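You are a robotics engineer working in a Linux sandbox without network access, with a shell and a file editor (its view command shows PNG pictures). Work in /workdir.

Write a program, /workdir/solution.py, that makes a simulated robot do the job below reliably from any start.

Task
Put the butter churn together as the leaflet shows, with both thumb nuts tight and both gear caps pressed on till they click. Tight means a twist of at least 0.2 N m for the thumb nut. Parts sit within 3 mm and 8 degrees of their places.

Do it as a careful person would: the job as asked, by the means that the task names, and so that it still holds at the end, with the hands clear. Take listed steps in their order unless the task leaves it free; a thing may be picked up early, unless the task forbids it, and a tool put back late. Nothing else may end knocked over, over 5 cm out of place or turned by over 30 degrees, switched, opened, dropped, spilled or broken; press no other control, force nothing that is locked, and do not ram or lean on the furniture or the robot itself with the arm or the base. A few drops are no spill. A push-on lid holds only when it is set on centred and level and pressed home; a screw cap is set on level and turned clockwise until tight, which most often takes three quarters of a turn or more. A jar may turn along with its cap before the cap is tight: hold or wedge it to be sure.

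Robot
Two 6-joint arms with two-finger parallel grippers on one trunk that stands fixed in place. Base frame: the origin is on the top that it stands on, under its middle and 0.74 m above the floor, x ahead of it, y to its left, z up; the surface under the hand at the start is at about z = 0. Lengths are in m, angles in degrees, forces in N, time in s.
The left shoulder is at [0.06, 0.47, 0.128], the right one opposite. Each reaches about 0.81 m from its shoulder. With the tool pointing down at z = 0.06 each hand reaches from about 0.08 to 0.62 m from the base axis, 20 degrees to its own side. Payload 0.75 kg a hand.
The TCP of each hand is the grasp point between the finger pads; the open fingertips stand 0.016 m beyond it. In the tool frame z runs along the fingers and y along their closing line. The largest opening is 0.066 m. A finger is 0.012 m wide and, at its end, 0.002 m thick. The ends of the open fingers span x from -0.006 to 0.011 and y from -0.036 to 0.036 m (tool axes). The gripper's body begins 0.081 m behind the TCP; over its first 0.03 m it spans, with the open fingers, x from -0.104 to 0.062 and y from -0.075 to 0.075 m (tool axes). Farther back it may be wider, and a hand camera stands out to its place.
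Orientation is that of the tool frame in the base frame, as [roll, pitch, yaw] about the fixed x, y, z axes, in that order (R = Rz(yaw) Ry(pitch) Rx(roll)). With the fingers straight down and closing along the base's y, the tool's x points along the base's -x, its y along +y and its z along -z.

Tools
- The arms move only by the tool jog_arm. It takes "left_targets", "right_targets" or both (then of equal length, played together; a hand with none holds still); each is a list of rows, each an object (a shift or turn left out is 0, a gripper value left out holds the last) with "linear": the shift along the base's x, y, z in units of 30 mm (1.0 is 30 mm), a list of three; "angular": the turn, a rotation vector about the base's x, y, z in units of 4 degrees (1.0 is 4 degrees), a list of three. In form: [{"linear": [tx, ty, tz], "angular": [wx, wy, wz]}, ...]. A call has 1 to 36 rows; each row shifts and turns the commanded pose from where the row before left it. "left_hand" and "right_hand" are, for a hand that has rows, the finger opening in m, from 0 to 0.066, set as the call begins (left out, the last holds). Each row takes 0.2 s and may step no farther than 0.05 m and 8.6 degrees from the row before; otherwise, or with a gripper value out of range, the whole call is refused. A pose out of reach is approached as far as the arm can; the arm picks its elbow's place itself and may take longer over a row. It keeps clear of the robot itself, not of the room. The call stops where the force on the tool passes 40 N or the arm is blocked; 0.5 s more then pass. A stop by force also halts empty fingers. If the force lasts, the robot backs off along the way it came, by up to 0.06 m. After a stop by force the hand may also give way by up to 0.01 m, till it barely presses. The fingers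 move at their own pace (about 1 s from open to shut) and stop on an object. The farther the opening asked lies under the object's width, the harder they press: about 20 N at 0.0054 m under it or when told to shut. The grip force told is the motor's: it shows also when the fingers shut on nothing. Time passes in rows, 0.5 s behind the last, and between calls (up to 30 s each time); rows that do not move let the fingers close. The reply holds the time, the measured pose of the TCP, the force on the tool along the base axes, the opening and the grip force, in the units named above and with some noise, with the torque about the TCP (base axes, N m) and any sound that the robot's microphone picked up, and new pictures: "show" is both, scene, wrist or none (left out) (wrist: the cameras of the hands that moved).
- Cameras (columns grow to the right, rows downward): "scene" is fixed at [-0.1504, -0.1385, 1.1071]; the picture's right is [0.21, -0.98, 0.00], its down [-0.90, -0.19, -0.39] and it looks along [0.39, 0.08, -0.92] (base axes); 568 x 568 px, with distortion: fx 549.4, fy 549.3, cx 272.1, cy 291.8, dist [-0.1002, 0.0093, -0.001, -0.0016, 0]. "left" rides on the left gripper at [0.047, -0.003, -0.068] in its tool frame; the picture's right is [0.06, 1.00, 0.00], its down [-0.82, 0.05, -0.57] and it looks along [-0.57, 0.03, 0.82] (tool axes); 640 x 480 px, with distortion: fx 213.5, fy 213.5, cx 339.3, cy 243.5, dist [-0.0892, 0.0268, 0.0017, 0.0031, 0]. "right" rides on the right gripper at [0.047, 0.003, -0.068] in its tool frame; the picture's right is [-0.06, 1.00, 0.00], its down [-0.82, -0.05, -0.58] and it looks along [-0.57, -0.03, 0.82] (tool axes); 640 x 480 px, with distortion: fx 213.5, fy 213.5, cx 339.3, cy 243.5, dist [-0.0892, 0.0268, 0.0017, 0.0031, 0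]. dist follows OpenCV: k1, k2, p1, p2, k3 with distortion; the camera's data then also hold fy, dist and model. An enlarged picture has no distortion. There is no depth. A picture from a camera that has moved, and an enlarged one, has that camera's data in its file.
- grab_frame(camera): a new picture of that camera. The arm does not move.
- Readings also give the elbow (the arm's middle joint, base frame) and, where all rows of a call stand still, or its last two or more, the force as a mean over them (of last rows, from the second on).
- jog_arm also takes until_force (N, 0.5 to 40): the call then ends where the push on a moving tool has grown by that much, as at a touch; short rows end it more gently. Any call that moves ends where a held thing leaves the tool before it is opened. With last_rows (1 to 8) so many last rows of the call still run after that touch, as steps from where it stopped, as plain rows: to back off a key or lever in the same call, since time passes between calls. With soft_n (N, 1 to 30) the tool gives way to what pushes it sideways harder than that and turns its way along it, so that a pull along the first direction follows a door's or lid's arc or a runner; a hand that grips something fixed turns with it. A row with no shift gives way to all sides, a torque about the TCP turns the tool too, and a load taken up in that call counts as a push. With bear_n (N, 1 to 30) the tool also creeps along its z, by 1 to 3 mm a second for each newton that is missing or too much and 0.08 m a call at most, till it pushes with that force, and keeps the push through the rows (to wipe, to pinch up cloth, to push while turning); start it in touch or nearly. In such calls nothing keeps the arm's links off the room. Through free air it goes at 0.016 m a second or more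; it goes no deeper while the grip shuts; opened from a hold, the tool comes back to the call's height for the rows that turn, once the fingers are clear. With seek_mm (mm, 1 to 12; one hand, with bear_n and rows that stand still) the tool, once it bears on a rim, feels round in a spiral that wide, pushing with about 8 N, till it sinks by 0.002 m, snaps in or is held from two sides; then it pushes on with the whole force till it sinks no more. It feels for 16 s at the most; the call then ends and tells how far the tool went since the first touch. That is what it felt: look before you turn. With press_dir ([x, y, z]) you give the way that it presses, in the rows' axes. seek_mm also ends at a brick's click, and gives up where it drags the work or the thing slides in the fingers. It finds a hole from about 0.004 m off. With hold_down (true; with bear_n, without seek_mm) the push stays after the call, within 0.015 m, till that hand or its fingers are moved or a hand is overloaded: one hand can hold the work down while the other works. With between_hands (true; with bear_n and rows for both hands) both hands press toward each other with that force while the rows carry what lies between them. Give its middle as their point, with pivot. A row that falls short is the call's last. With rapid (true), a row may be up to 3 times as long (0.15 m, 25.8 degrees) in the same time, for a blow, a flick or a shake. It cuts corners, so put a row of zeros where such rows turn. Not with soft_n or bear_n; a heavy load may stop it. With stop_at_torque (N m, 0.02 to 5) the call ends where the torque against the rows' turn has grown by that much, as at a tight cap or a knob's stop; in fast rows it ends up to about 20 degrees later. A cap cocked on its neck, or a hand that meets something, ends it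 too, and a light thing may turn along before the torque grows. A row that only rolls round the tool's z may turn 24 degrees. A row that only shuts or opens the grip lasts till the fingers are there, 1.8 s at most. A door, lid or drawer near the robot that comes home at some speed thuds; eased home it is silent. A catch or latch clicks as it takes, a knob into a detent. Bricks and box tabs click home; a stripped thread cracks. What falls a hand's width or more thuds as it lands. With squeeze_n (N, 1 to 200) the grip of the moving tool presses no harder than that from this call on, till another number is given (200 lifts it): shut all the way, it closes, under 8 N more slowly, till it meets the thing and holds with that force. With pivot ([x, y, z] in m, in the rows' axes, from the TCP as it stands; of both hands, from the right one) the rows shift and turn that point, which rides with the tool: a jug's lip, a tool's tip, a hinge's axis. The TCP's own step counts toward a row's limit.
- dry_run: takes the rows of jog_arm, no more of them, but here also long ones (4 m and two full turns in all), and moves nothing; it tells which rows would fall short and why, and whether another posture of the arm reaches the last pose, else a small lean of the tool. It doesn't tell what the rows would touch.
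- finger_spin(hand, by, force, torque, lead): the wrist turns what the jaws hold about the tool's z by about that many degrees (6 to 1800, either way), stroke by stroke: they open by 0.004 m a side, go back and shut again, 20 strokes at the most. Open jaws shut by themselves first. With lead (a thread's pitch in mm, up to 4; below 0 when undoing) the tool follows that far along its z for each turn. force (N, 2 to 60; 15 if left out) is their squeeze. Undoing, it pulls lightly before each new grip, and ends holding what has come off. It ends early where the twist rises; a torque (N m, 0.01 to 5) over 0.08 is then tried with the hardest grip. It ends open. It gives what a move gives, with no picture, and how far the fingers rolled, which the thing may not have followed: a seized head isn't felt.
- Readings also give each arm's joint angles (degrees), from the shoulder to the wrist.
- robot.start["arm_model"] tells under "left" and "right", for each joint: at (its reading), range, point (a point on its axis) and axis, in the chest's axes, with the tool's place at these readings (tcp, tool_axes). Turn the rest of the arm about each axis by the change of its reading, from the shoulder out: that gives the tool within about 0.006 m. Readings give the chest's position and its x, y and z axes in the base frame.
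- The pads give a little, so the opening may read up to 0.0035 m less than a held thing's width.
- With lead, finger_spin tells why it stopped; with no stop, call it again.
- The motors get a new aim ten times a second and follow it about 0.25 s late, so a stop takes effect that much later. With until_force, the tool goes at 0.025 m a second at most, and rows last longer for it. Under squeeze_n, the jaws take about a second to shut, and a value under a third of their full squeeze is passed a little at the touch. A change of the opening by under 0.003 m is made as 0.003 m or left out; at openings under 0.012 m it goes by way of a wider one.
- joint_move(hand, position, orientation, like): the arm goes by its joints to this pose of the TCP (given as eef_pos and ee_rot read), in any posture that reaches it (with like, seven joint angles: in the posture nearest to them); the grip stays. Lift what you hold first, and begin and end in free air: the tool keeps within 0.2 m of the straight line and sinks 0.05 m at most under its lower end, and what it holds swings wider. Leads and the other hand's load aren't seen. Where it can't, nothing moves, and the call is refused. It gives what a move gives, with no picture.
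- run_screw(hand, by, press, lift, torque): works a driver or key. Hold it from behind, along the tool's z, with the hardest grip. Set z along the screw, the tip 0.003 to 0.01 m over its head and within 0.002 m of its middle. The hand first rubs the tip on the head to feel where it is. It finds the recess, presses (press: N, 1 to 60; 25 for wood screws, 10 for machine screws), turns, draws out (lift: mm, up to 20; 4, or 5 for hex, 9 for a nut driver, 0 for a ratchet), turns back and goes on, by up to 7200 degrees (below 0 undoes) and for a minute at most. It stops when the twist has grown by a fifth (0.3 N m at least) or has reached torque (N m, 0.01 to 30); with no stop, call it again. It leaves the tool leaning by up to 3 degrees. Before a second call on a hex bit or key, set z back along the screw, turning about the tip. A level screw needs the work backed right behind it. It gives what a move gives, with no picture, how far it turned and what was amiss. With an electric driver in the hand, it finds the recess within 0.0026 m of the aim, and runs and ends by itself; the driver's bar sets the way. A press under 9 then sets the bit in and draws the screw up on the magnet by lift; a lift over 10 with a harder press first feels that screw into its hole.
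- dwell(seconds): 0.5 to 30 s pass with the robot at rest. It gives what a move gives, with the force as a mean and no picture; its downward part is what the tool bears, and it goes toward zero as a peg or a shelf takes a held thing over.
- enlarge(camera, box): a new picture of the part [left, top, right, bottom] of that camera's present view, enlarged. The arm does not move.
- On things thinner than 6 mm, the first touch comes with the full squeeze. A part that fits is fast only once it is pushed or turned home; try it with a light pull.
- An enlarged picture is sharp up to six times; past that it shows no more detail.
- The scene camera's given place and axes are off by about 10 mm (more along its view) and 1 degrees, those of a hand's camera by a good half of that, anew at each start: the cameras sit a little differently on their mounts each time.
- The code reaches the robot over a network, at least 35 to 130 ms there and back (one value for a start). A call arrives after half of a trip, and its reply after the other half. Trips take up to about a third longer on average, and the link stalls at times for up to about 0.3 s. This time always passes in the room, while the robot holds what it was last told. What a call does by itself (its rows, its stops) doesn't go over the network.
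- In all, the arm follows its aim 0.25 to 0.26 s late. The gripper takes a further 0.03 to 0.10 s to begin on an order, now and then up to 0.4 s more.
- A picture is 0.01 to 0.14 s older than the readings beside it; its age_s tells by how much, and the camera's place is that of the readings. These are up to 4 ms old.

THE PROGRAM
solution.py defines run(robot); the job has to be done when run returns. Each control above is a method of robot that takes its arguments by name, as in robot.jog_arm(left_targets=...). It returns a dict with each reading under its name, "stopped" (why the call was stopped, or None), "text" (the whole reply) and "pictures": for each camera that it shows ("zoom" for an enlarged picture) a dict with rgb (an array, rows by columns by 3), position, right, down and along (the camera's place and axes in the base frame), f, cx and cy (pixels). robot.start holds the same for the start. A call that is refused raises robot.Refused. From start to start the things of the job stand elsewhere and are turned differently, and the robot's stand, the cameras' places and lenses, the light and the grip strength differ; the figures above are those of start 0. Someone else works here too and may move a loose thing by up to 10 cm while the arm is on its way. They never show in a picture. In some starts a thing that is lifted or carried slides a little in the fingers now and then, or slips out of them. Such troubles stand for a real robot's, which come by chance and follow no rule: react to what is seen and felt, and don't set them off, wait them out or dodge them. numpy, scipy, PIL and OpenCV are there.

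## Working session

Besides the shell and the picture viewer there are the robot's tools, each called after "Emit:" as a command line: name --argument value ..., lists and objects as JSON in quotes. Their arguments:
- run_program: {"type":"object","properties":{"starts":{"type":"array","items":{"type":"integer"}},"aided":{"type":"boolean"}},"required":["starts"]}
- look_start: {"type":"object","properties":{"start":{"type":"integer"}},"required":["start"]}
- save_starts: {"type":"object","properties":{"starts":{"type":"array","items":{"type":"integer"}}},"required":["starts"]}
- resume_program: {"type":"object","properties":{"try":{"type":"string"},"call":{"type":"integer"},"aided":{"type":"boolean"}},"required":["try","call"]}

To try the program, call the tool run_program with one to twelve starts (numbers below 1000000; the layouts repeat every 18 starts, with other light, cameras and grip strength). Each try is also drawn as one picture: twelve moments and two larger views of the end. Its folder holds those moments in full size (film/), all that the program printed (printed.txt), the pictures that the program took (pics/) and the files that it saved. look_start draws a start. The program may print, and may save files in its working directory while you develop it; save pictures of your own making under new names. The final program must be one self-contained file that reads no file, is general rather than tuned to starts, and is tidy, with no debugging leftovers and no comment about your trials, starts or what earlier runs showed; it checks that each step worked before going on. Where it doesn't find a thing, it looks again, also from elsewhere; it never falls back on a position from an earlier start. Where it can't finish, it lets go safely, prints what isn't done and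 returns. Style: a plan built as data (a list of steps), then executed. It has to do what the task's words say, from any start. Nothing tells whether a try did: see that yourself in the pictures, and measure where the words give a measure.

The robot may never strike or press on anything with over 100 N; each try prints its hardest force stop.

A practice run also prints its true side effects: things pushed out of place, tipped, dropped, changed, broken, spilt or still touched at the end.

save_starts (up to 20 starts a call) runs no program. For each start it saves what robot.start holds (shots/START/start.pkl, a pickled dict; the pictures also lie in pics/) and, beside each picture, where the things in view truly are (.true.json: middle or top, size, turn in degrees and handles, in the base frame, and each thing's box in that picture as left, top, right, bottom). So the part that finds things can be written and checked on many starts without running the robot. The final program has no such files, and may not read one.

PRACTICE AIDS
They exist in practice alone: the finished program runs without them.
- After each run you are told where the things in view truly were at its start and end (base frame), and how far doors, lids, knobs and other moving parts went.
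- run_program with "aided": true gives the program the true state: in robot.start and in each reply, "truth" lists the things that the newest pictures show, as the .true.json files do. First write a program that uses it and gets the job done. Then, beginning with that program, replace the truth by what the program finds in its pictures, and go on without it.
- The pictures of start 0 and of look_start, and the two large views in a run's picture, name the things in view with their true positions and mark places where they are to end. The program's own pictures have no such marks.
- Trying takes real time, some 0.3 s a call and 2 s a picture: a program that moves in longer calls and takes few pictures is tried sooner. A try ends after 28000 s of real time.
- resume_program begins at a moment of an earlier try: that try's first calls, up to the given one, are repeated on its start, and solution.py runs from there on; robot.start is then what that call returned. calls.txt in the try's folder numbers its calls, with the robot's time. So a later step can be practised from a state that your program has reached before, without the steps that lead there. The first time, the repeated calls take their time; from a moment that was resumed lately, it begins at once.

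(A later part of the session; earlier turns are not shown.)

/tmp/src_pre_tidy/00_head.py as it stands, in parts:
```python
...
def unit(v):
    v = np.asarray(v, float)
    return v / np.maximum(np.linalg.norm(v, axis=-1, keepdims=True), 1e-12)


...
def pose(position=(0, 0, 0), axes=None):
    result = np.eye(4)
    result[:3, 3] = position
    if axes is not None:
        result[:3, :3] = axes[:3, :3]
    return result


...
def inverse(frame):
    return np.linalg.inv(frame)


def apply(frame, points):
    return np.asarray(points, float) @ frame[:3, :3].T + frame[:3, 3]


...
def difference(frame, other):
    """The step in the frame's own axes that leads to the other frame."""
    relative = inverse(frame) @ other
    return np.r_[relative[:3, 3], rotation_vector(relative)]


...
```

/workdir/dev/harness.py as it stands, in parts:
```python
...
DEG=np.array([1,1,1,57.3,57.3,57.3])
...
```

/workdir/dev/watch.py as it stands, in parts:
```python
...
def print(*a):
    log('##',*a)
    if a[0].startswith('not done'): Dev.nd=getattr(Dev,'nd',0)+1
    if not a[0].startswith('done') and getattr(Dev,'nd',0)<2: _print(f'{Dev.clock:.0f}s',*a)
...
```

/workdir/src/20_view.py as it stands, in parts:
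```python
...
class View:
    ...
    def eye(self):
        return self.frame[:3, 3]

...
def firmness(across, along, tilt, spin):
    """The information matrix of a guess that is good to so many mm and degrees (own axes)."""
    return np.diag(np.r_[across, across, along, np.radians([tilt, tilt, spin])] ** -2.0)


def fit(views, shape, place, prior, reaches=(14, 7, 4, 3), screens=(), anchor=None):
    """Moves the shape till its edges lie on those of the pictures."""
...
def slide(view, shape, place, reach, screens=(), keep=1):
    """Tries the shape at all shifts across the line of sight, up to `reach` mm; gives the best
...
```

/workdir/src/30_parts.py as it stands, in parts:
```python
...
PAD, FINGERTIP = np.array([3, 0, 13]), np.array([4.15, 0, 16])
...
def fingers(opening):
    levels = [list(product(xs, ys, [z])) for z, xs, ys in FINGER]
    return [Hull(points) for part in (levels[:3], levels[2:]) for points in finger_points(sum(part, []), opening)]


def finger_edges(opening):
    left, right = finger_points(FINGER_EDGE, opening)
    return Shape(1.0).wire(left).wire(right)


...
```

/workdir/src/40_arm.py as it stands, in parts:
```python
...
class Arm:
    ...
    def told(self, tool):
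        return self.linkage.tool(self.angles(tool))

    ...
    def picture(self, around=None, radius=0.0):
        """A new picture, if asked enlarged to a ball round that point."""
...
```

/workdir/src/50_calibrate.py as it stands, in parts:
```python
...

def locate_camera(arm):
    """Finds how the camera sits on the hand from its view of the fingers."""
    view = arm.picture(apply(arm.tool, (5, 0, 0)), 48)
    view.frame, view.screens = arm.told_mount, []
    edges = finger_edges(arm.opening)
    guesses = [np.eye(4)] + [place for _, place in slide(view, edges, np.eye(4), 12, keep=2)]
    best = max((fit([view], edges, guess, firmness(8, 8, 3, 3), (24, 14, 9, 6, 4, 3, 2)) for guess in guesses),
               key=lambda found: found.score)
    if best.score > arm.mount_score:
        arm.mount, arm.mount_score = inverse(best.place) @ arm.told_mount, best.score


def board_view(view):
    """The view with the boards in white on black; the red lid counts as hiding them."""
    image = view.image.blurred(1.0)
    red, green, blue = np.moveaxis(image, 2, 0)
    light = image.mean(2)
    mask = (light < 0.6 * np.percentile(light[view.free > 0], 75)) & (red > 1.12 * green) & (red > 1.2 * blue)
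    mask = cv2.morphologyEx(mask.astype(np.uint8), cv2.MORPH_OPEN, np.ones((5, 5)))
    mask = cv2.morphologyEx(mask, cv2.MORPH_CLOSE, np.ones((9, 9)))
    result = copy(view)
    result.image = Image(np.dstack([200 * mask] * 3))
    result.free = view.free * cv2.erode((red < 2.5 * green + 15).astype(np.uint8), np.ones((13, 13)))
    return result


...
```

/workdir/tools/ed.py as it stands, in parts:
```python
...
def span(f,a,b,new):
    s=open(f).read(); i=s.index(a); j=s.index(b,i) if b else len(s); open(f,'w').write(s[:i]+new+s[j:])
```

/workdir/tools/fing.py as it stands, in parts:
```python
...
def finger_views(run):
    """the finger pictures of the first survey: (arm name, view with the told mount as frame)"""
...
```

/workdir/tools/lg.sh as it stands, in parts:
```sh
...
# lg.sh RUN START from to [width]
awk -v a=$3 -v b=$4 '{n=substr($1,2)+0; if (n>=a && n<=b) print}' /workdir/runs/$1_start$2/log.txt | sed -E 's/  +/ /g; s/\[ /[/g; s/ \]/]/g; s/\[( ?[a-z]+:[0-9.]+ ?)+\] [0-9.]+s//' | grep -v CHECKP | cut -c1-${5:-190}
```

```bash
cd /workdir && for s in 18 27; do awk '/STEP 6 /,/STEP 7 /' runs/030_start$s/log.txt | sed -E 's/  +/ /g; s/\[ /[/g' | cut -c1-200 | head -48; done
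```

```text
[456 527s] STEP 6 tighten the left thumb nut
[463 543s] fit churn churn s=0.51 n=916 d= [-2.2 -0.4 -1.2 0. -0.1 0.1] at [271. 1.5 -0.3] yaw -80 tilt 0.1
[463 543s] fit fitted thumb nut s=0.74 n=196 d= [0.3 -0.7 6.1 -0.3 -0.8 -0.6] at [258.6 78.6 132.9] yaw 68 tilt 0.8
[463 543s] INSPECT thumb nut height 6.1 miss [0.8 0. 6.1] TRUE [256. 79. 139.] foot 132 yaw -81 tilt 0 TRUE [269. 2. 72.] foot 0 yaw -80 tilt 0
[468 551s] approach 12.0 in 4: off [0.2 0.1 12.8] F [1. -1.3 0.5] rot [0. -0.1 -0.1] open 38.9
[472 554s] sink 1.0 True in 4: off [-0.5 -0.4 0.2] F [-0.1 -0.2 2. ] rot [-0.5 -0.1 -0. ] open 38.9 behind 6.7
[476 558s] fit pinch_nut thumb nut s=0.72 n=97 d= [0.7 0.1 -0.1 -0.1 -0.1 0.4] at [258.7 79.3 132.9] yaw 69 tilt 0.1
[477 559s] settle in 1: off [-0.5 -0.8 0. ] F [0.4 0.6 0.3] rot [-0.6 0.2 0.3] open 38.9
[479 568s] stroke 332 asked 0.15 stopped False spin 166 F [-1.8 1.3 6.7] T [0.2, -0.01, 0.08] open 24.8 33.2 TRUE [256. 79. 138.] foot 131 yaw -46 tilt 0
[483 574s] fit pinch_nut thumb nut s=0.69 n=97 d= [0.5 -0. -0.7 -0.1 -0.1 -10.3] at [258.9 79.8 132.2] yaw 58 tilt 0.2
[490 579s] settle in 7: off [-0.7 0.4 -0.2] F [0.2 0.6 -1.2] rot [0.2 0.1 -0.1] open 38.8
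[492 589s] stroke 331 asked 0.15 stopped False spin 165 F [-0.3 2.8 0. ] T [0.17, -0.05, 0.07] open 24.9 33.0 TRUE [261. 84. 137.] foot 130 yaw -11 tilt 0
[496 594s] fit pinch_nut thumb nut s=0.72 n=93 d= [6.7 -1.8 -1.1 -0.1 -0.1 -9. ] at [264. 84.6 131. ] yaw 49 tilt 0.1
[499 597s] settle in 3: off [0.4 -0.9 -0.3] F [1.1 -1.8 0.1] rot [-0.3 0.1 -0.1] open 38.9
[501 606s] stroke 330 asked 0.15 stopped False spin 166 F [-0.2 1.4 0.5] T [0.24, -0.1, 0.03] open 24.8 32.9 TRUE [262. 88. 136.] foot 129 yaw 26 tilt 0
[505 611s] fit pinch_nut thumb nut s=0.68 n=98 d= [3.7 1.4 -0.7 -0.1 -0.1 -8.2] at [265.4 88.3 130.4] yaw 41 tilt 0.2
[509 615s] settle in 4: off [0.5 -0.1 0.1] F [0.8 -1.6 0. ] rot [0.3 -0. -0.2] open 38.8
[511 624s] stroke 331 asked 0.15 stopped False spin 166 F [-0.7 -0.7 -0.4] T [0.21, -0.1, 0.03] open 24.8 33.5 TRUE [263. 91. 135.] foot 128 yaw 62 tilt 0
[515 629s] fit pinch_nut thumb nut s=0.66 n=97 d= [2.6 1.9 -1.1 -0.1 -0.1 5.2] at [266.2 91.5 129.3] yaw 47 tilt 0.1
[519 633s] settle in 4: off [-0.6 0.9 -0.6] F [-1.6 -0.6 -0.1] rot [-0.1 -0.2 -0.1] open 38.8
[521 642s] stroke 331 asked 0.15 stopped False spin 166 F [-1. 6.5 1.4] T [0.09, -0.06, 0.07] open 24.9 32.9 TRUE [271. 96. 135.] foot 128 yaw 99 tilt 0
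[525 647s] fit pinch_nut thumb nut s=0.73 n=82 d= [9.1 -1.5 -0.8 -0. -0.1 1. ] at [273.6 97. 128.5] yaw 48 tilt 0.1
[534 654s] settle in 9: off [0.1 -0.4 -2.4] F [-1.7 2.7 -1.5] rot [0.4 -0.1 -0.1] open 38.9
[536 663s] stroke 330 asked 0.15 stopped False spin 165 F [-1.5 2.4 -0.6] T [0.12, -0.07, 0.1] open 24.8 32.9 TRUE [271. 97. 134.] foot 127 yaw 138 tilt 0
[540 669s] fit pinch_nut thumb nut s=0.66 n=97 d= [0.9 -0.6 -0.9 -0.1 -0.1 0.8] at [274.6 97.3 127.6] yaw 48 tilt 0.2
[548 675s] settle in 8: off [0.1 -0.5 0.6] F [1. -0.3 0.1] rot [-0.3 -0.2 0. ] open 38.8
[550 682s] stroke 331 asked 0.15 stopped True spin 78 F [0.4 -0.2 -3. ] T [-0.04, 0.01, -0.22] open 24.8 32.9 TRUE [271. 97. 133.] foot 126 yaw -101 tilt 0
[554 687s] fit pinch_nut thumb nut s=0.68 n=97 d= [-0.1 0.1 -0.6 -0.1 -0.1 1. ] at [274.4 97.3 126.9] yaw 49 tilt 0.1
[563 695s] settle in 9: off [0.9 -0.1 2.1] F [-0.4 0.2 -0.7] rot [-0.2 -0. 0.1] open 38.8
[565 700s] stroke 36 asked 0.28 stopped True spin -154 F [0.1 -0.8 0.3] T [0.01, 0.01, -0.05] open 25.3 32.7 TRUE [272. 97. 133.] foot 126 yaw -112 tilt 0
[569 703s] fit pinch_nut thumb nut s=0.67 n=97 d= [0.2 0. -0.1 -0.1 -0.1 3.7] at [274.5 97.5 126.9] yaw 53 tilt 0.1
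[574 707s] settle in 5: off [0.1 -0.1 -0.2] F [-0.1 -0.1 0.3] rot [-0.1 -0.1 -0.3] open 38.3
[576 710s] stroke 36 asked 0.28 stopped True spin -161 F [-0.5 0.5 -2.1] T [-0.04, -0.06, -0.13] open 24.8 32.6 TRUE [272. 97. 133.] foot 126 yaw -112 tilt 0
[580 712s] fit pinch_nut thumb nut s=0.68 n=97 d= [-0.2 0.2 0. -0.1 -0.1 -0.2] at [274.3 97.5 126.9] yaw 53 tilt 0.1
[584 716s] settle in 4: off [0.4 0.1 0.3] F [0.5 0.2 1.5] rot [-0.1 0. 0.2] open 38.8
[586 722s] stroke 36 asked None stopped False spin -131 F [1. -3.4 2.7] T [-0.01, 0.08, 0.08] open 25.1 32.9 TRUE [272. 98. 133.] foot 126 yaw -121 tilt 0
[590 725s] fit pinch_nut thumb nut s=0.69 n=97 d= [1.3 0.8 -0. -0.1 -0.1 -8.6] at [274.4 99. 126.9] yaw 44 tilt 0.1
[598 731s] settle in 8: off [0.3 -0.1 0.1] F [1.1 -1.1 0.2] rot [-0.1 -0.1 -0.1] open 38.1
[600 737s] stroke 36 asked None stopped False spin -129 F [0.5 -3.3 0. ] T [0.01, 0.09, 0.07] open 25.0 32.8 TRUE [271. 100. 133.] foot 126 yaw -122 tilt 0
[607 742s] fit churn churn s=0.52 n=864 d= [-2.2 -8.2 -0.6 0.1 -0. -6.4] at [278.4 22.7 -0.9] yaw -87 tilt 0.1
[607 742s] fit fitted thumb nut s=0.74 n=187 d= [0.4 -0.5 0.4 0.1 -0.5 5.3] at [274.4 100.5 126.7] yaw 43 tilt 0.5
[607 742s] INSPECT thumb nut height 0.4 miss [0.6 -0.1 0.4] TRUE [271. 100. 133.] foot 126 yaw -122 tilt 0 TRUE [275. 22. 72.] foot 0 yaw -87 tilt 0
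[607 742s] CHECKPOINT 6 call 607
[607 742s] ## done: tighten the left thumb nut
[607 742s] STEP 7 set the other thumb nut onto the right post
[470 587s] STEP 6 tighten the left thumb nut
[477 607s] fit churn churn s=0.51 n=912 d= [-0. 1. 0.9 -0. -0.1 0.2] at [319.7 -41.8 -0.8] yaw -90 tilt 0.2
[477 607s] fit fitted thumb nut s=0.77 n=173 d= [-0.3 0.5 7.4 -0.1 0. -0.2] at [320. 36.1 133.6] yaw 121 tilt 0.1
[477 607s] INSPECT thumb nut height 7.4 miss [-0.3 -0.5 7.4] TRUE [318. 38. 139.] foot 132 yaw -148 tilt 0 TRUE [318. -40. 72.] foot 0 yaw -90 tilt 0
[482 614s] approach 12.0 in 4: off [-0. -1.3 13.5] F [1.9 -3.7 0.4] rot [0.1 0. 0.2] open 37.9
[484 616s] sink 1.0 True in 2: off [-0.9 -0.4 1. ] F [3.1 -4.7 0.5] rot [0.1 0. 0.3] open 37.9 behind 0.1
[488 620s] fit pinch_nut thumb nut s=0.68 n=100 d= [-1.4 0.1 -0.2 -0.1 -0.2 -0.1] at [320.6 34.8 133.4] yaw 121 tilt 0.3
[494 625s] settle in 6: off [0.2 0.1 -1. ] F [-0.3 -2. 1.6] rot [0.1 0.1 -0.2] open 37.9
[496 635s] stroke 331 asked 0.15 stopped False spin 165 F [-0.9 0.5 3.9] T [0.05, -0.03, 0.02] open 24.8 33.4 TRUE [318. 38. 138.] foot 131 yaw -118 tilt 0
[500 640s] fit pinch_nut thumb nut s=0.69 n=98 d= [-0.1 -0.1 -0.8 -0.1 -0.2 0.3] at [320.7 34.7 132.5] yaw 122 tilt 0.2
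[502 642s] settle in 2: off [0.6 0.2 0.5] F [0.1 1.6 1.2] rot [0. 0. 0.3] open 38.9
[504 651s] stroke 332 asked 0.15 stopped False spin 165 F [-0.6 1.1 1.6] T [0.12, 0.01, 0.0] open 25.3 33.2 TRUE [318. 38. 137.] foot 130 yaw -87 tilt 0
[508 657s] fit pinch_nut thumb nut s=0.69 n=98 d= [0.2 -0.1 -1. -0.1 -0.1 2.5] at [320.7 34.9 131.5] yaw 124 tilt 0.1
[514 663s] settle in 6: off [0. 0.2 2.2] F [-0.8 1.9 -1.3] rot [-0. -0.2 -0. ] open 38.2
[516 672s] stroke 331 asked 0.15 stopped False spin 165 F [0.5 1.2 0.3] T [-0.11, 0.06, 0.04] open 25.6 33.3 TRUE [319. 38. 136.] foot 129 yaw -55 tilt 0
[520 678s] fit pinch_nut thumb nut s=0.69 n=100 d= [-0.4 -0.7 -0.9 -0.1 -0.1 0.2] at [321.4 35. 130.7] yaw 124 tilt 0.2
[529 686s] settle in 9: off [0.8 0.2 2.5] F [0. 1.3 -0.7] rot [-0.1 -0.1 0. ] open 38.7
[531 695s] stroke 330 asked 0.15 stopped False spin 165 F [0.9 -1. 2.2] T [-0.02, 0.18, 0.09] open 26.0 33.2 TRUE [319. 38. 135.] foot 128 yaw -24 tilt 0
[535 701s] fit pinch_nut thumb nut s=0.66 n=100 d= [-0.1 -0.1 -0.8 -0.1 -0.1 1.4] at [321.6 34.9 129.9] yaw 126 tilt 0.1
[544 708s] settle in 9: off [1.7 -0.9 -1.9] F [-0.3 0.5 -0.5] rot [-0.1 -0.1 -0.1] open 38.9
[546 718s] stroke 331 asked 0.15 stopped False spin 166 F [0.3 0.7 -0.2] T [-0.03, 0.06, 0.05] open 25.5 32.8 TRUE [320. 39. 134.] foot 127 yaw 4 tilt 0
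[550 724s] fit pinch_nut thumb nut s=0.70 n=98 d= [-0.3 -2. -1.2 -0.1 -0.1 -1.7] at [323.3 35.8 128.6] yaw 124 tilt 0.1
[555 728s] settle in 5: off [0.2 0. 1.2] F [-0.3 0.8 -0.5] rot [-0.2 -0.1 -0.2] open 38.5
[557 738s] stroke 331 asked 0.15 stopped False spin 166 F [1.8 -1.1 -0.8] T [0.0, 0.05, 0.05] open 24.9 33.4 TRUE [323. 39. 134.] foot 127 yaw 33 tilt 0
[561 744s] fit pinch_nut thumb nut s=0.63 n=101 d= [-1. -1.8 -0.7 -0.1 -0.1 -1.6] at [325.4 36. 127.9] yaw 122 tilt 0.2
[566 748s] settle in 5: off [-0.1 0.2 -0.4] F [-0.9 0.3 -0.1] rot [-0.2 0. -0. ] open 38.9
[568 755s] stroke 331 asked 0.15 stopped True spin 38 F [-1.4 1.3 -0.7] T [-0.1, 0.07, -0.24] open 24.8 33.3 TRUE [323. 39. 133.] foot 126 yaw -168 tilt 0
[572 760s] fit pinch_nut thumb nut s=0.64 n=99 d= [0.1 -0.1 -0.4 -0.1 -0.1 -5.8] at [325.4 36.1 127.6] yaw 117 tilt 0.2
[581 768s] settle in 9: off [1.2 -1.4 4.1] F [-0.1 0.5 -0.7] rot [-0.6 -0.3 -0. ] open 38.9
[583 776s] >> jog_arm stopped in row 16 (left hand): the held thing left the tool; the commanded pose is now the measured one stopped in row 16 (left hand): the held thing left the tool; the commanded
[583 776s] stroke 36 asked 0.28 stopped False spin -136 F [-0.2 -1.4 -0.1] T [-0.01, 0.02, -0.02] open 0.0 26.2 TRUE [322. 47. 133.] foot 126 yaw -172 tilt 0
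[587 780s] fit pinch_nut thumb nut s=0.68 n=98 d= [6.6 -2.8 -0.2 -0. 0. 10.9] at [325. 43.3 127.4] yaw 127 tilt 0.1
[596 788s] settle in 9: off [0.7 0.7 1.1] F [0.1 0.3 -0.1] rot [-0.2 -0.1 -0.1] open 37.9
[598 790s] stroke 331 asked 0.15 stopped True spin -163 F [1.2 -0.7 0.1] T [-0.01, 0.18, -0.02] open 25.3 32.2 TRUE [322. 47. 133.] foot 126 yaw -175 tilt 0
[602 793s] fit pinch_nut thumb nut s=0.65 n=98 d= [0.2 0.1 -0.1 -0.1 -0.1 11.9] at [324.8 43.4 127.2] yaw 139 tilt 0.1
[605 796s] settle in 3: off [-0.9 -0.2 -0.9] F [-0.3 1.6 0.4] rot [0.1 0.1 0.2] open 38.2
[607 799s] stroke 36 asked 0.28 stopped True spin -165 F [-0.2 -0.1 0.2] T [0.01, 0.05, -0.14] open 25.0 32.9 TRUE [322. 47. 133.] foot 126 yaw -177 tilt 0
[611 802s] fit pinch_nut thumb nut s=0.65 n=100 d= [0.1 -0.2 0.3 -0.1 -0.1 -2. ] at [324.8 43.6 127.5] yaw 137 tilt 0.1
[614 805s] settle in 3: off [0.1 -0.3 0.2] F [-2.1 1.4 0. ] rot [0.1 0.1 0.1] open 38.9
[616 808s] stroke 36 asked 0.27 stopped True spin -165 F [0.7 -1.8 1. ] T [0.03, 0.06, -0.16] open 24.9 33.0 TRUE [322. 47. 133.] foot 126 yaw -178 tilt 0
[620 810s] fit pinch_nut thumb nut s=0.65 n=100 d= [-0.1 -0.1 -0.1 -0.2 -0.1 -0.5] at [325. 43.6 127.4] yaw 137 tilt 0.2
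[629 818s] settle in 9: off [0.6 0.3 1.2] F [-0.8 1.3 -1.9] rot [0.1 0. -0. ] open 38.9
[631 825s] stroke 36 asked None stopped False spin -130 F [-0.6 -4.4 2.3] T [0.17, -0.12, 0.02] open 5.8 0.8 TRUE [323. 54. 133.] foot 126 yaw -179 tilt 0
[635 828s] fit pinch_nut thumb nut s=0.68 n=97 d= [4.6 -6.1 -0.3 -0.1 0. -0.6] at [325.7 51.2 127.1] yaw 136 tilt 0.1
[639 832s] settle in 4: off [0.1 0.7 0. ] F [-0.5 -0.5 -0.9] rot [0. 0.2 0.4] open 37.9
[641 838s] stroke 36 asked None stopped False spin -129 F [-1.5 -0.8 -0.9] T [-0.14, -0.17, 0.32] open 24.4 32.5 TRUE [325. 60. 133.] foot 126 yaw 176 tilt 0
[648 844s] fit churn churn s=0.49 n=696 d= [-6.3 -2.3 0.1 -0.1 0. -2.8] at [323.2 -20.3 -0.7] yaw -93 tilt 0.1
[648 844s] fit fitted thumb nut s=0.74 n=189 d= [-0.1 0.4 0.6 -0.1 -0.1 11.8] at [327.3 57.2 127.1] yaw 145 tilt 0.2
```

```bash
cd /workdir && python3 - <<'EOF'
exec(open('/workdir/tools/ed.py').read())
f='src/50_calibrate.py'
span(f,'def locate_camera(arm):','def board_view','''def fit_fingers(view, opening):
    """Where the fingers are in a view that has the camera's told place on the hand. They may be
    much nearer or farther than told."""
    edges = finger_edges(opening)
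    sight = unit(FINGERTIP - view.eye)
    hits = [hit for along in range(-36, 37, 3) for hit in slide(view, edges, pose(along * sight), 24)]
    guesses = [place for _, place in sorted(hits, key=lambda hit: -hit[0])[:8]] + [np.eye(4)]
    return max((fit([view], edges, guess, firmness(8, 8, 3, 3), (24, 14, 9, 6, 4, 3, 2)) for guess in guesses),
               key=lambda found: found.score)


def locate_camera(arm):
    """Finds how the camera sits on the hand from its view of the fingers."""
    view = arm.picture(apply(arm.tool, (5, 0, 0)), 54)
    view.frame, view.screens = arm.told_mount, []
    found = fit_fingers(view, arm.opening)
    if found.score > arm.mount_score:
        arm.mount, arm.mount_score = inverse(found.place) @ arm.told_mount, found.score


''')
EOF
cat > /tmp/t_f.py <<'EOF'
exec(open('/workdir/tools/fing.py').read().split("if __name__")[0])
for run in sorted(glob.glob('/workdir/runs/0[23][690]_start*')):
    run=os.path.basename(run)
    if run[:3] not in ('026','029','030'): continue
    for arm,v,f in finger_views(run):
        v.frame=arm.told_mount; t=time.process_time(); r=fit_fingers(v,66.0)
        print(run,arm.name,f'{arm.mount_score:.2f} -> {r.score:.2f} n={r.count:.0f}',(difference(arm.told_mount,inverse(r.place)@arm.told_mount)*DEG).round(1),(difference(arm.mount,inverse(r.place)@arm.told_mount)*DEG).round(1),f'{time.process_time()-t:.1f}s')
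EOF
python3 /tmp/t_f.py
```

```text
026_start1 left 0.96 -> 0.96 n=152 [-6.6  1.1  3.6 -0.1  0.  -0.1] [-0. -0.  0. -0.  0. -0.] 0.1s
026_start1 right 0.96 -> 0.96 n=154 [-1.3 -4.7 -3.6  0.1  0.2  0.4] [-0. -0. -0. -0.  0.  0.] 0.1s
026_start14 left 0.95 -> 0.95 n=154 [-0.4 -1.1 -6.2  0.6  0.6 -0.2] [ 0. -0. -0. -0. -0.  0.] 0.1s
026_start14 right 0.97 -> 0.97 n=154 [ 2.5 -4.2  2.  -0.8 -0.5  0.1] [ 0. -0.  0.  0. -0. -0.] 0.1s
026_start15 left 0.96 -> 0.96 n=154 [-3.1 -4.5 -7.1 -0.  -0.1  0.1] [ 0.  0. -0.  0. -0.  0.] 0.1s
026_start15 right 0.91 -> 0.91 n=154 [-4.7  4.7  2.1 -0.1  0.2  0.5] [ 0.  0. -0.  0. -0.  0.] 0.1s
026_start16 left 0.93 -> 0.93 n=154 [ 0.6 -5.  -2.  -0.2  0.8  0.7] [-0.   0.  -0.2  0.   0.  -0. ] 0.1s
026_start16 right 0.94 -> 0.94 n=154 [ 1.5  4.5 -0.2 -0.2 -0.3 -0.1] [ 0.   0.  -0.2  0.  -0.   0. ] 0.1s
026_start2 left 0.93 -> 0.93 n=154 [-0.2 -1.3 -4.6  0.5  0.5  0.3] [-0.  -0.   0.2 -0.  -0.   0. ] 0.1s
026_start2 right 0.96 -> 0.96 n=154 [ 2.5 -0.7 -3.3 -0.3 -0.   0.3] [-0.  -0.   0.2 -0.  -0.   0. ] 0.1s
026_start3 left 0.91 -> 0.91 n=143 [ 9.7 -1.7  9.1  0.1  0.7  0.3] [ 0. -0.  0. -0. -0.  0.] 0.1s
026_start3 right 0.93 -> 0.93 n=154 [-6.5 -2.  -5.9 -0.1 -0.3 -0.4] [-0.  0. -0. -0.  0.  0.] 0.1s
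026_start4 left 0.98 -> 0.98 n=154 [ 0.  -3.  -2.5  0.2  0.1 -0. ] [ 0.   0.  -0.2 -0.  -0.  -0. ] 0.1s
026_start4 right 0.94 -> 0.95 n=154 [ 0.4 -1.6  1.1 -0.2 -0.4  0.4] [ 0.   0.  -0.2 -0.  -0.   0. ] 0.1s
026_start7 left 0.96 -> 0.96 n=154 [-1.5 -1.5 -0.1  0.3  0.1  0.2] [-0.   0.  -0.2  0.   0.   0. ] 0.1s
026_start7 right 0.92 -> 0.92 n=148 [-6.1  2.3  6.4 -0.3 -0.6  0.1] [-0.   0.  -0.1  0.   0.  -0. ] 0.1s
029_start0 left 0.92 -> 0.92 n=151 [-7.8 -2.6  4.3  0.   0.1  0.2] [-0. -0.  0. -0.  0. -0.] 0.1s
029_start0 right 0.90 -> 0.90 n=154 [-1.9  1.9  5.3  0.  -0.1  0.5] [-0. -0.  0. -0.  0.  0.] 0.1s
029_start10 left 0.96 -> 0.96 n=154 [-6.  -4.5 -3.3 -0.3 -0.5 -0.1] [ 0.  0. -0.  0. -0. -0.] 0.1s
029_start10 right 0.94 -> 0.94 n=154 [-0.3  0.1  1.1 -0.6  0.3  0.5] [ 0.  0.  0.  0. -0. -0.] 0.1s
029_start11 left 0.91 -> 0.91 n=153 [ 5.  -6.   2.7  0.5  0.8 -0.2] [ 0.  -0.   0.2 -0.  -0.  -0. ] 0.1s
029_start11 right 0.92 -> 0.92 n=154 [ 0.7  2.3 -1.2  0.5 -0.1  0.3] [ 0.  -0.   0.2 -0.  -0.  -0. ] 0.1s
029_start12 left 0.91 -> 0.91 n=154 [ 5.  -1.3 -0.4 -0.5  0.7 -0. ] [ 0.   0.  -0.2  0.   0.   0. ] 0.1s
029_start12 right 0.93 -> 0.93 n=154 [-0.6  0.   3.1 -0.9  0.1 -0.1] [ 0.   0.  -0.1 -0.  -0.  -0. ] 0.1s
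029_start13 left 0.94 -> 0.93 n=154 [-2.8  0.   2.2 -0.2  0.2 -0.3] [-0.   0.  -0.2  0.  -0.   0. ] 0.1s
029_start13 right 0.96 -> 0.96 n=154 [-2.9 -0.2  1.1 -0.3 -0.4 -0.2] [-0.   0.  -0.2  0.   0.  -0. ] 0.1s
029_start17 left 0.95 -> 0.95 n=154 [-3.3 -3.4 -1.3 -0.   0.4 -0.1] [-0. -0.  0. -0.  0.  0.] 0.1s
029_start17 right 0.93 -> 0.94 n=154 [-1.9  2.8 -2.3 -0.1 -0.   0.7] [ 0. -0.  0. -0.  0.  0.] 0.1s
029_start5 left 0.91 -> 0.91 n=152 [ 1.  -2.2 10.3 -0.   0.1 -0.1] [ 0.  -0.   0.1  0.  -0.  -0. ] 0.1s
029_start5 right 0.97 -> 0.97 n=154 [-3.5 -1.3 -9.8  0.4  0.3 -0. ] [-0.  -0.   0.2 -0.   0.   0. ] 0.1s
029_start6 left 0.91 -> 0.91 n=154 [ 4.4 -6.  -5.1 -0.2  0.1 -0.8] [ 0.  0. -0.  0. -0.  0.] 0.1s
029_start6 right 0.95 -> 0.95 n=154 [ 3.4 -5.5  3.8 -0.2 -0.2  0.1] [ 0.  0.  0.  0. -0. -0.] 0.1s
029_start8 left 0.96 -> 0.96 n=154 [ 1.2 -5.6  4.1 -0.   0.3 -0.5] [-0. -0.  0. -0.  0. -0.] 0.1s
029_start8 right 0.96 -> 0.96 n=154 [ 0.2  0.5 -3.7  0.4 -0.3  0.5] [ 0. -0. -0. -0. -0.  0.] 0.1s
029_start9 left 0.94 -> 0.95 n=150 [-5.8 -4.   7.5 -0.6  0.3 -0.4] [ 0.  -0.   0.1 -0.  -0.   0. ] 0.1s
029_start9 right 0.96 -> 0.96 n=154 [ 3.9 -3.1  1.9 -0.5 -0.9  0.4] [ 0.  -0.   0.2 -0.  -0.   0. ] 0.1s
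030_start18 left 0.87 -> 0.87 n=154 [ 1.8 -0.2 -1.2  0.   1.1  0.2] [ 0. -0.  0.  0. -0.  0.] 0.1s
030_start18 right 0.98 -> 0.98 n=154 [ 7.3 -3.5 -3.9 -0.1 -0.2  0.4] [-0. -0.  0. -0.  0. -0.] 0.1s
030_start19 left 0.97 -> 0.97 n=154 [-2.2  0.5  6.5  0.1  0.5  0.2] [-0.   0.  -0.1  0.   0.   0. ] 0.1s
030_start19 right 0.77 -> 0.94 n=154 [  4.8  -1.5 -15.5   0.1   0.5   0.3] [ -7.    3.4 -13.    0.1   2.2  -1.5] 0.1s
030_start19 right 0.77 -> 0.95 n=154 [  4.6  -1.4 -15.4   0.1   0.6   0.3] [ -7.2   3.5 -12.9   0.1   2.3  -1.5] 0.1s
030_start19 right 0.77 -> 0.91 n=154 [  4.7  -1.5 -15.4   0.1   0.5   0.3] [ -7.    3.4 -12.9   0.1   2.2  -1.5] 0.1s
030_start19 right 0.77 -> 0.98 n=154 [  4.6  -1.4 -15.5   0.2   0.6   0.3] [ -7.1   3.5 -13.    0.1   2.3  -1.5] 0.1s
030_start19 right 0.77 -> 0.95 n=154 [  4.6  -1.4 -15.5   0.1   0.6   0.3] [ -7.2   3.5 -13.    0.1   2.3  -1.5] 0.1s
030_start19 right 0.77 -> 0.98 n=154 [  4.8  -1.5 -15.4   0.1   0.5   0.3] [ -7.    3.4 -12.9   0.1   2.2  -1.5] 0.1s
030_start19 right 0.77 -> 0.97 n=154 [  4.9  -1.5 -15.4   0.1   0.5   0.3] [ -6.8   3.4 -12.9   0.    2.1  -1.5] 0.1s
030_start20 left 0.94 -> 0.94 n=154 [ 0.6 -2.3 -3.1 -0.1  1.3 -0.1] [-0. -0.  0.  0.  0.  0.] 0.1s
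030_start20 right 0.93 -> 0.93 n=149 [-3.   7.1  9.3 -1.1 -0.1  0.5] [ 0.  0.  0.  0. -0. -0.] 0.2s
030_start21 left 0.95 -> 0.94 n=154 [ 3.  -2.8  3.5  0.2  0.5 -0.3] [ 0.   0.  -0.2  0.  -0.  -0. ] 0.1s
030_start21 right 0.95 -> 0.94 n=154 [ 4.8 -0.8  3.4  0.1 -0.2 -0.1] [ 0.   0.  -0.1  0.  -0.  -0. ] 0.1s
030_start22 left 0.97 -> 0.97 n=150 [-4.6 -3.5  8.3 -0.9 -0.2  0.1] [-0. -0.  0.  0.  0.  0.] 0.1s
030_start22 right 0.95 -> 0.95 n=149 [-7.2 -6.5  4.1 -0.3 -0.4  0.5] [ 0.  0.  0.  0. -0.  0.] 0.1s
030_start23 left 0.77 -> 0.84 n=154 [  3.9   0.8 -18.1  -0.2   0.7  -0.2] [ -5.7   3.1 -11.3   0.1   1.6  -1.3] 0.1s
030_start23 left 0.77 -> 0.96 n=154 [  3.9   0.9 -18.   -0.1   0.7  -0.2] [ -5.7   3.1 -11.2   0.1   1.6  -1.2] 0.1s
030_start23 left 0.77 -> 0.97 n=154 [  3.8   0.8 -18.   -0.2   0.7  -0.2] [ -5.8   3.  -11.2   0.    1.7  -1.2] 0.1s
030_start23 left 0.77 -> 0.98 n=154 [  3.9   0.8 -18.   -0.2   0.6  -0.2] [ -5.7   3.  -11.2   0.1   1.6  -1.3] 0.1s
030_start23 left 0.77 -> 0.95 n=154 [  3.8   0.7 -18.   -0.2   0.7  -0.2] [ -5.8   3.  -11.2   0.    1.7  -1.2] 0.1s
030_start23 left 0.77 -> 0.98 n=154 [  3.8   0.7 -18.   -0.2   0.7  -0.2] [ -5.8   3.  -11.2   0.    1.7  -1.2] 0.1s
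030_start23 left 0.77 -> 0.97 n=154 [  3.7   0.7 -18.   -0.2   0.7  -0.2] [ -5.9   3.  -11.2   0.    1.7  -1.2] 0.1s
030_start23 right 0.58 -> 0.94 n=141 [-3.7 -3.1 16.7 -0.1 -0.3 -1.3] [ 7.4 -3.9 11.1 -0.1 -1.9  1.3] 0.2s
030_start23 right 0.58 -> 0.97 n=146 [-3.6 -3.1 16.7 -0.1 -0.4 -1.3] [ 7.6 -3.9 11.1 -0.1 -2.   1.3] 0.1s
030_start23 right 0.58 -> 0.96 n=146 [-3.7 -3.1 16.7 -0.1 -0.3 -1.3] [ 7.5 -3.9 11.1 -0.1 -1.9  1.3] 0.1s
030_start23 right 0.58 -> 0.95 n=146 [-3.7 -3.1 16.7 -0.1 -0.3 -1.3] [ 7.4 -3.9 11.2 -0.1 -1.9  1.3] 0.1s
030_start23 right 0.58 -> 0.92 n=146 [-3.8 -3.1 16.7 -0.1 -0.3 -1.3] [ 7.3 -3.9 11.1 -0.1 -1.8  1.3] 0.1s
030_start23 right 0.58 -> 0.97 n=146 [-3.7 -3.2 16.7 -0.1 -0.3 -1.3] [ 7.5 -4.  11.2 -0.1 -1.9  1.3] 0.1s
030_start23 right 0.58 -> 0.95 n=146 [-3.6 -3.2 16.7 -0.2 -0.4 -1.3] [ 7.5 -4.  11.2 -0.1 -1.9  1.3] 0.1s
030_start24 left 0.92 -> 0.92 n=150 [ 4.9 -2.9  7.8  0.3  0.2 -0.1] [-0.  0. -0.  0.  0.  0.] 0.1s
030_start24 right 0.94 -> 0.94 n=149 [-6.3 -0.6  5.8  0.2 -0.1 -0.4] [ 0. -0.  0. -0. -0. -0.] 0.1s
030_start25 left 0.96 -> 0.96 n=154 [ 0.  -6.1  6.  -0.2 -0.2 -0.3] [-0.  0.  0. -0. -0.  0.] 0.1s
030_start25 right 0.94 -> 0.94 n=154 [ 6.8  1.6 -9.8 -0.3  0.4 -0. ] [-0.  0.  0. -0.  0.  0.] 0.1s
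030_start26 left 0.97 -> 0.97 n=154 [-1.5 -3.1  7.8 -0.1  0.2  0.4] [-0. -0.  0.  0.  0.  0.] 0.1s
030_start26 right 0.88 -> 0.89 n=149 [-3.   6.   8.1  0.5 -0.7  0.2] [ 0. -0.  0. -0.  0.  0.] 0.1s
030_start27 left 0.91 -> 0.91 n=154 [ 1.6  2.7  2.1 -0.1 -0.1 -0. ] [ 0.  0.  0.  0. -0. -0.] 0.1s
030_start27 right 0.93 -> 0.93 n=154 [ 4.3  4.9  3.6 -0.1 -0.1 -0.5] [ 0. -0.  0. -0. -0.  0.] 0.1s
```

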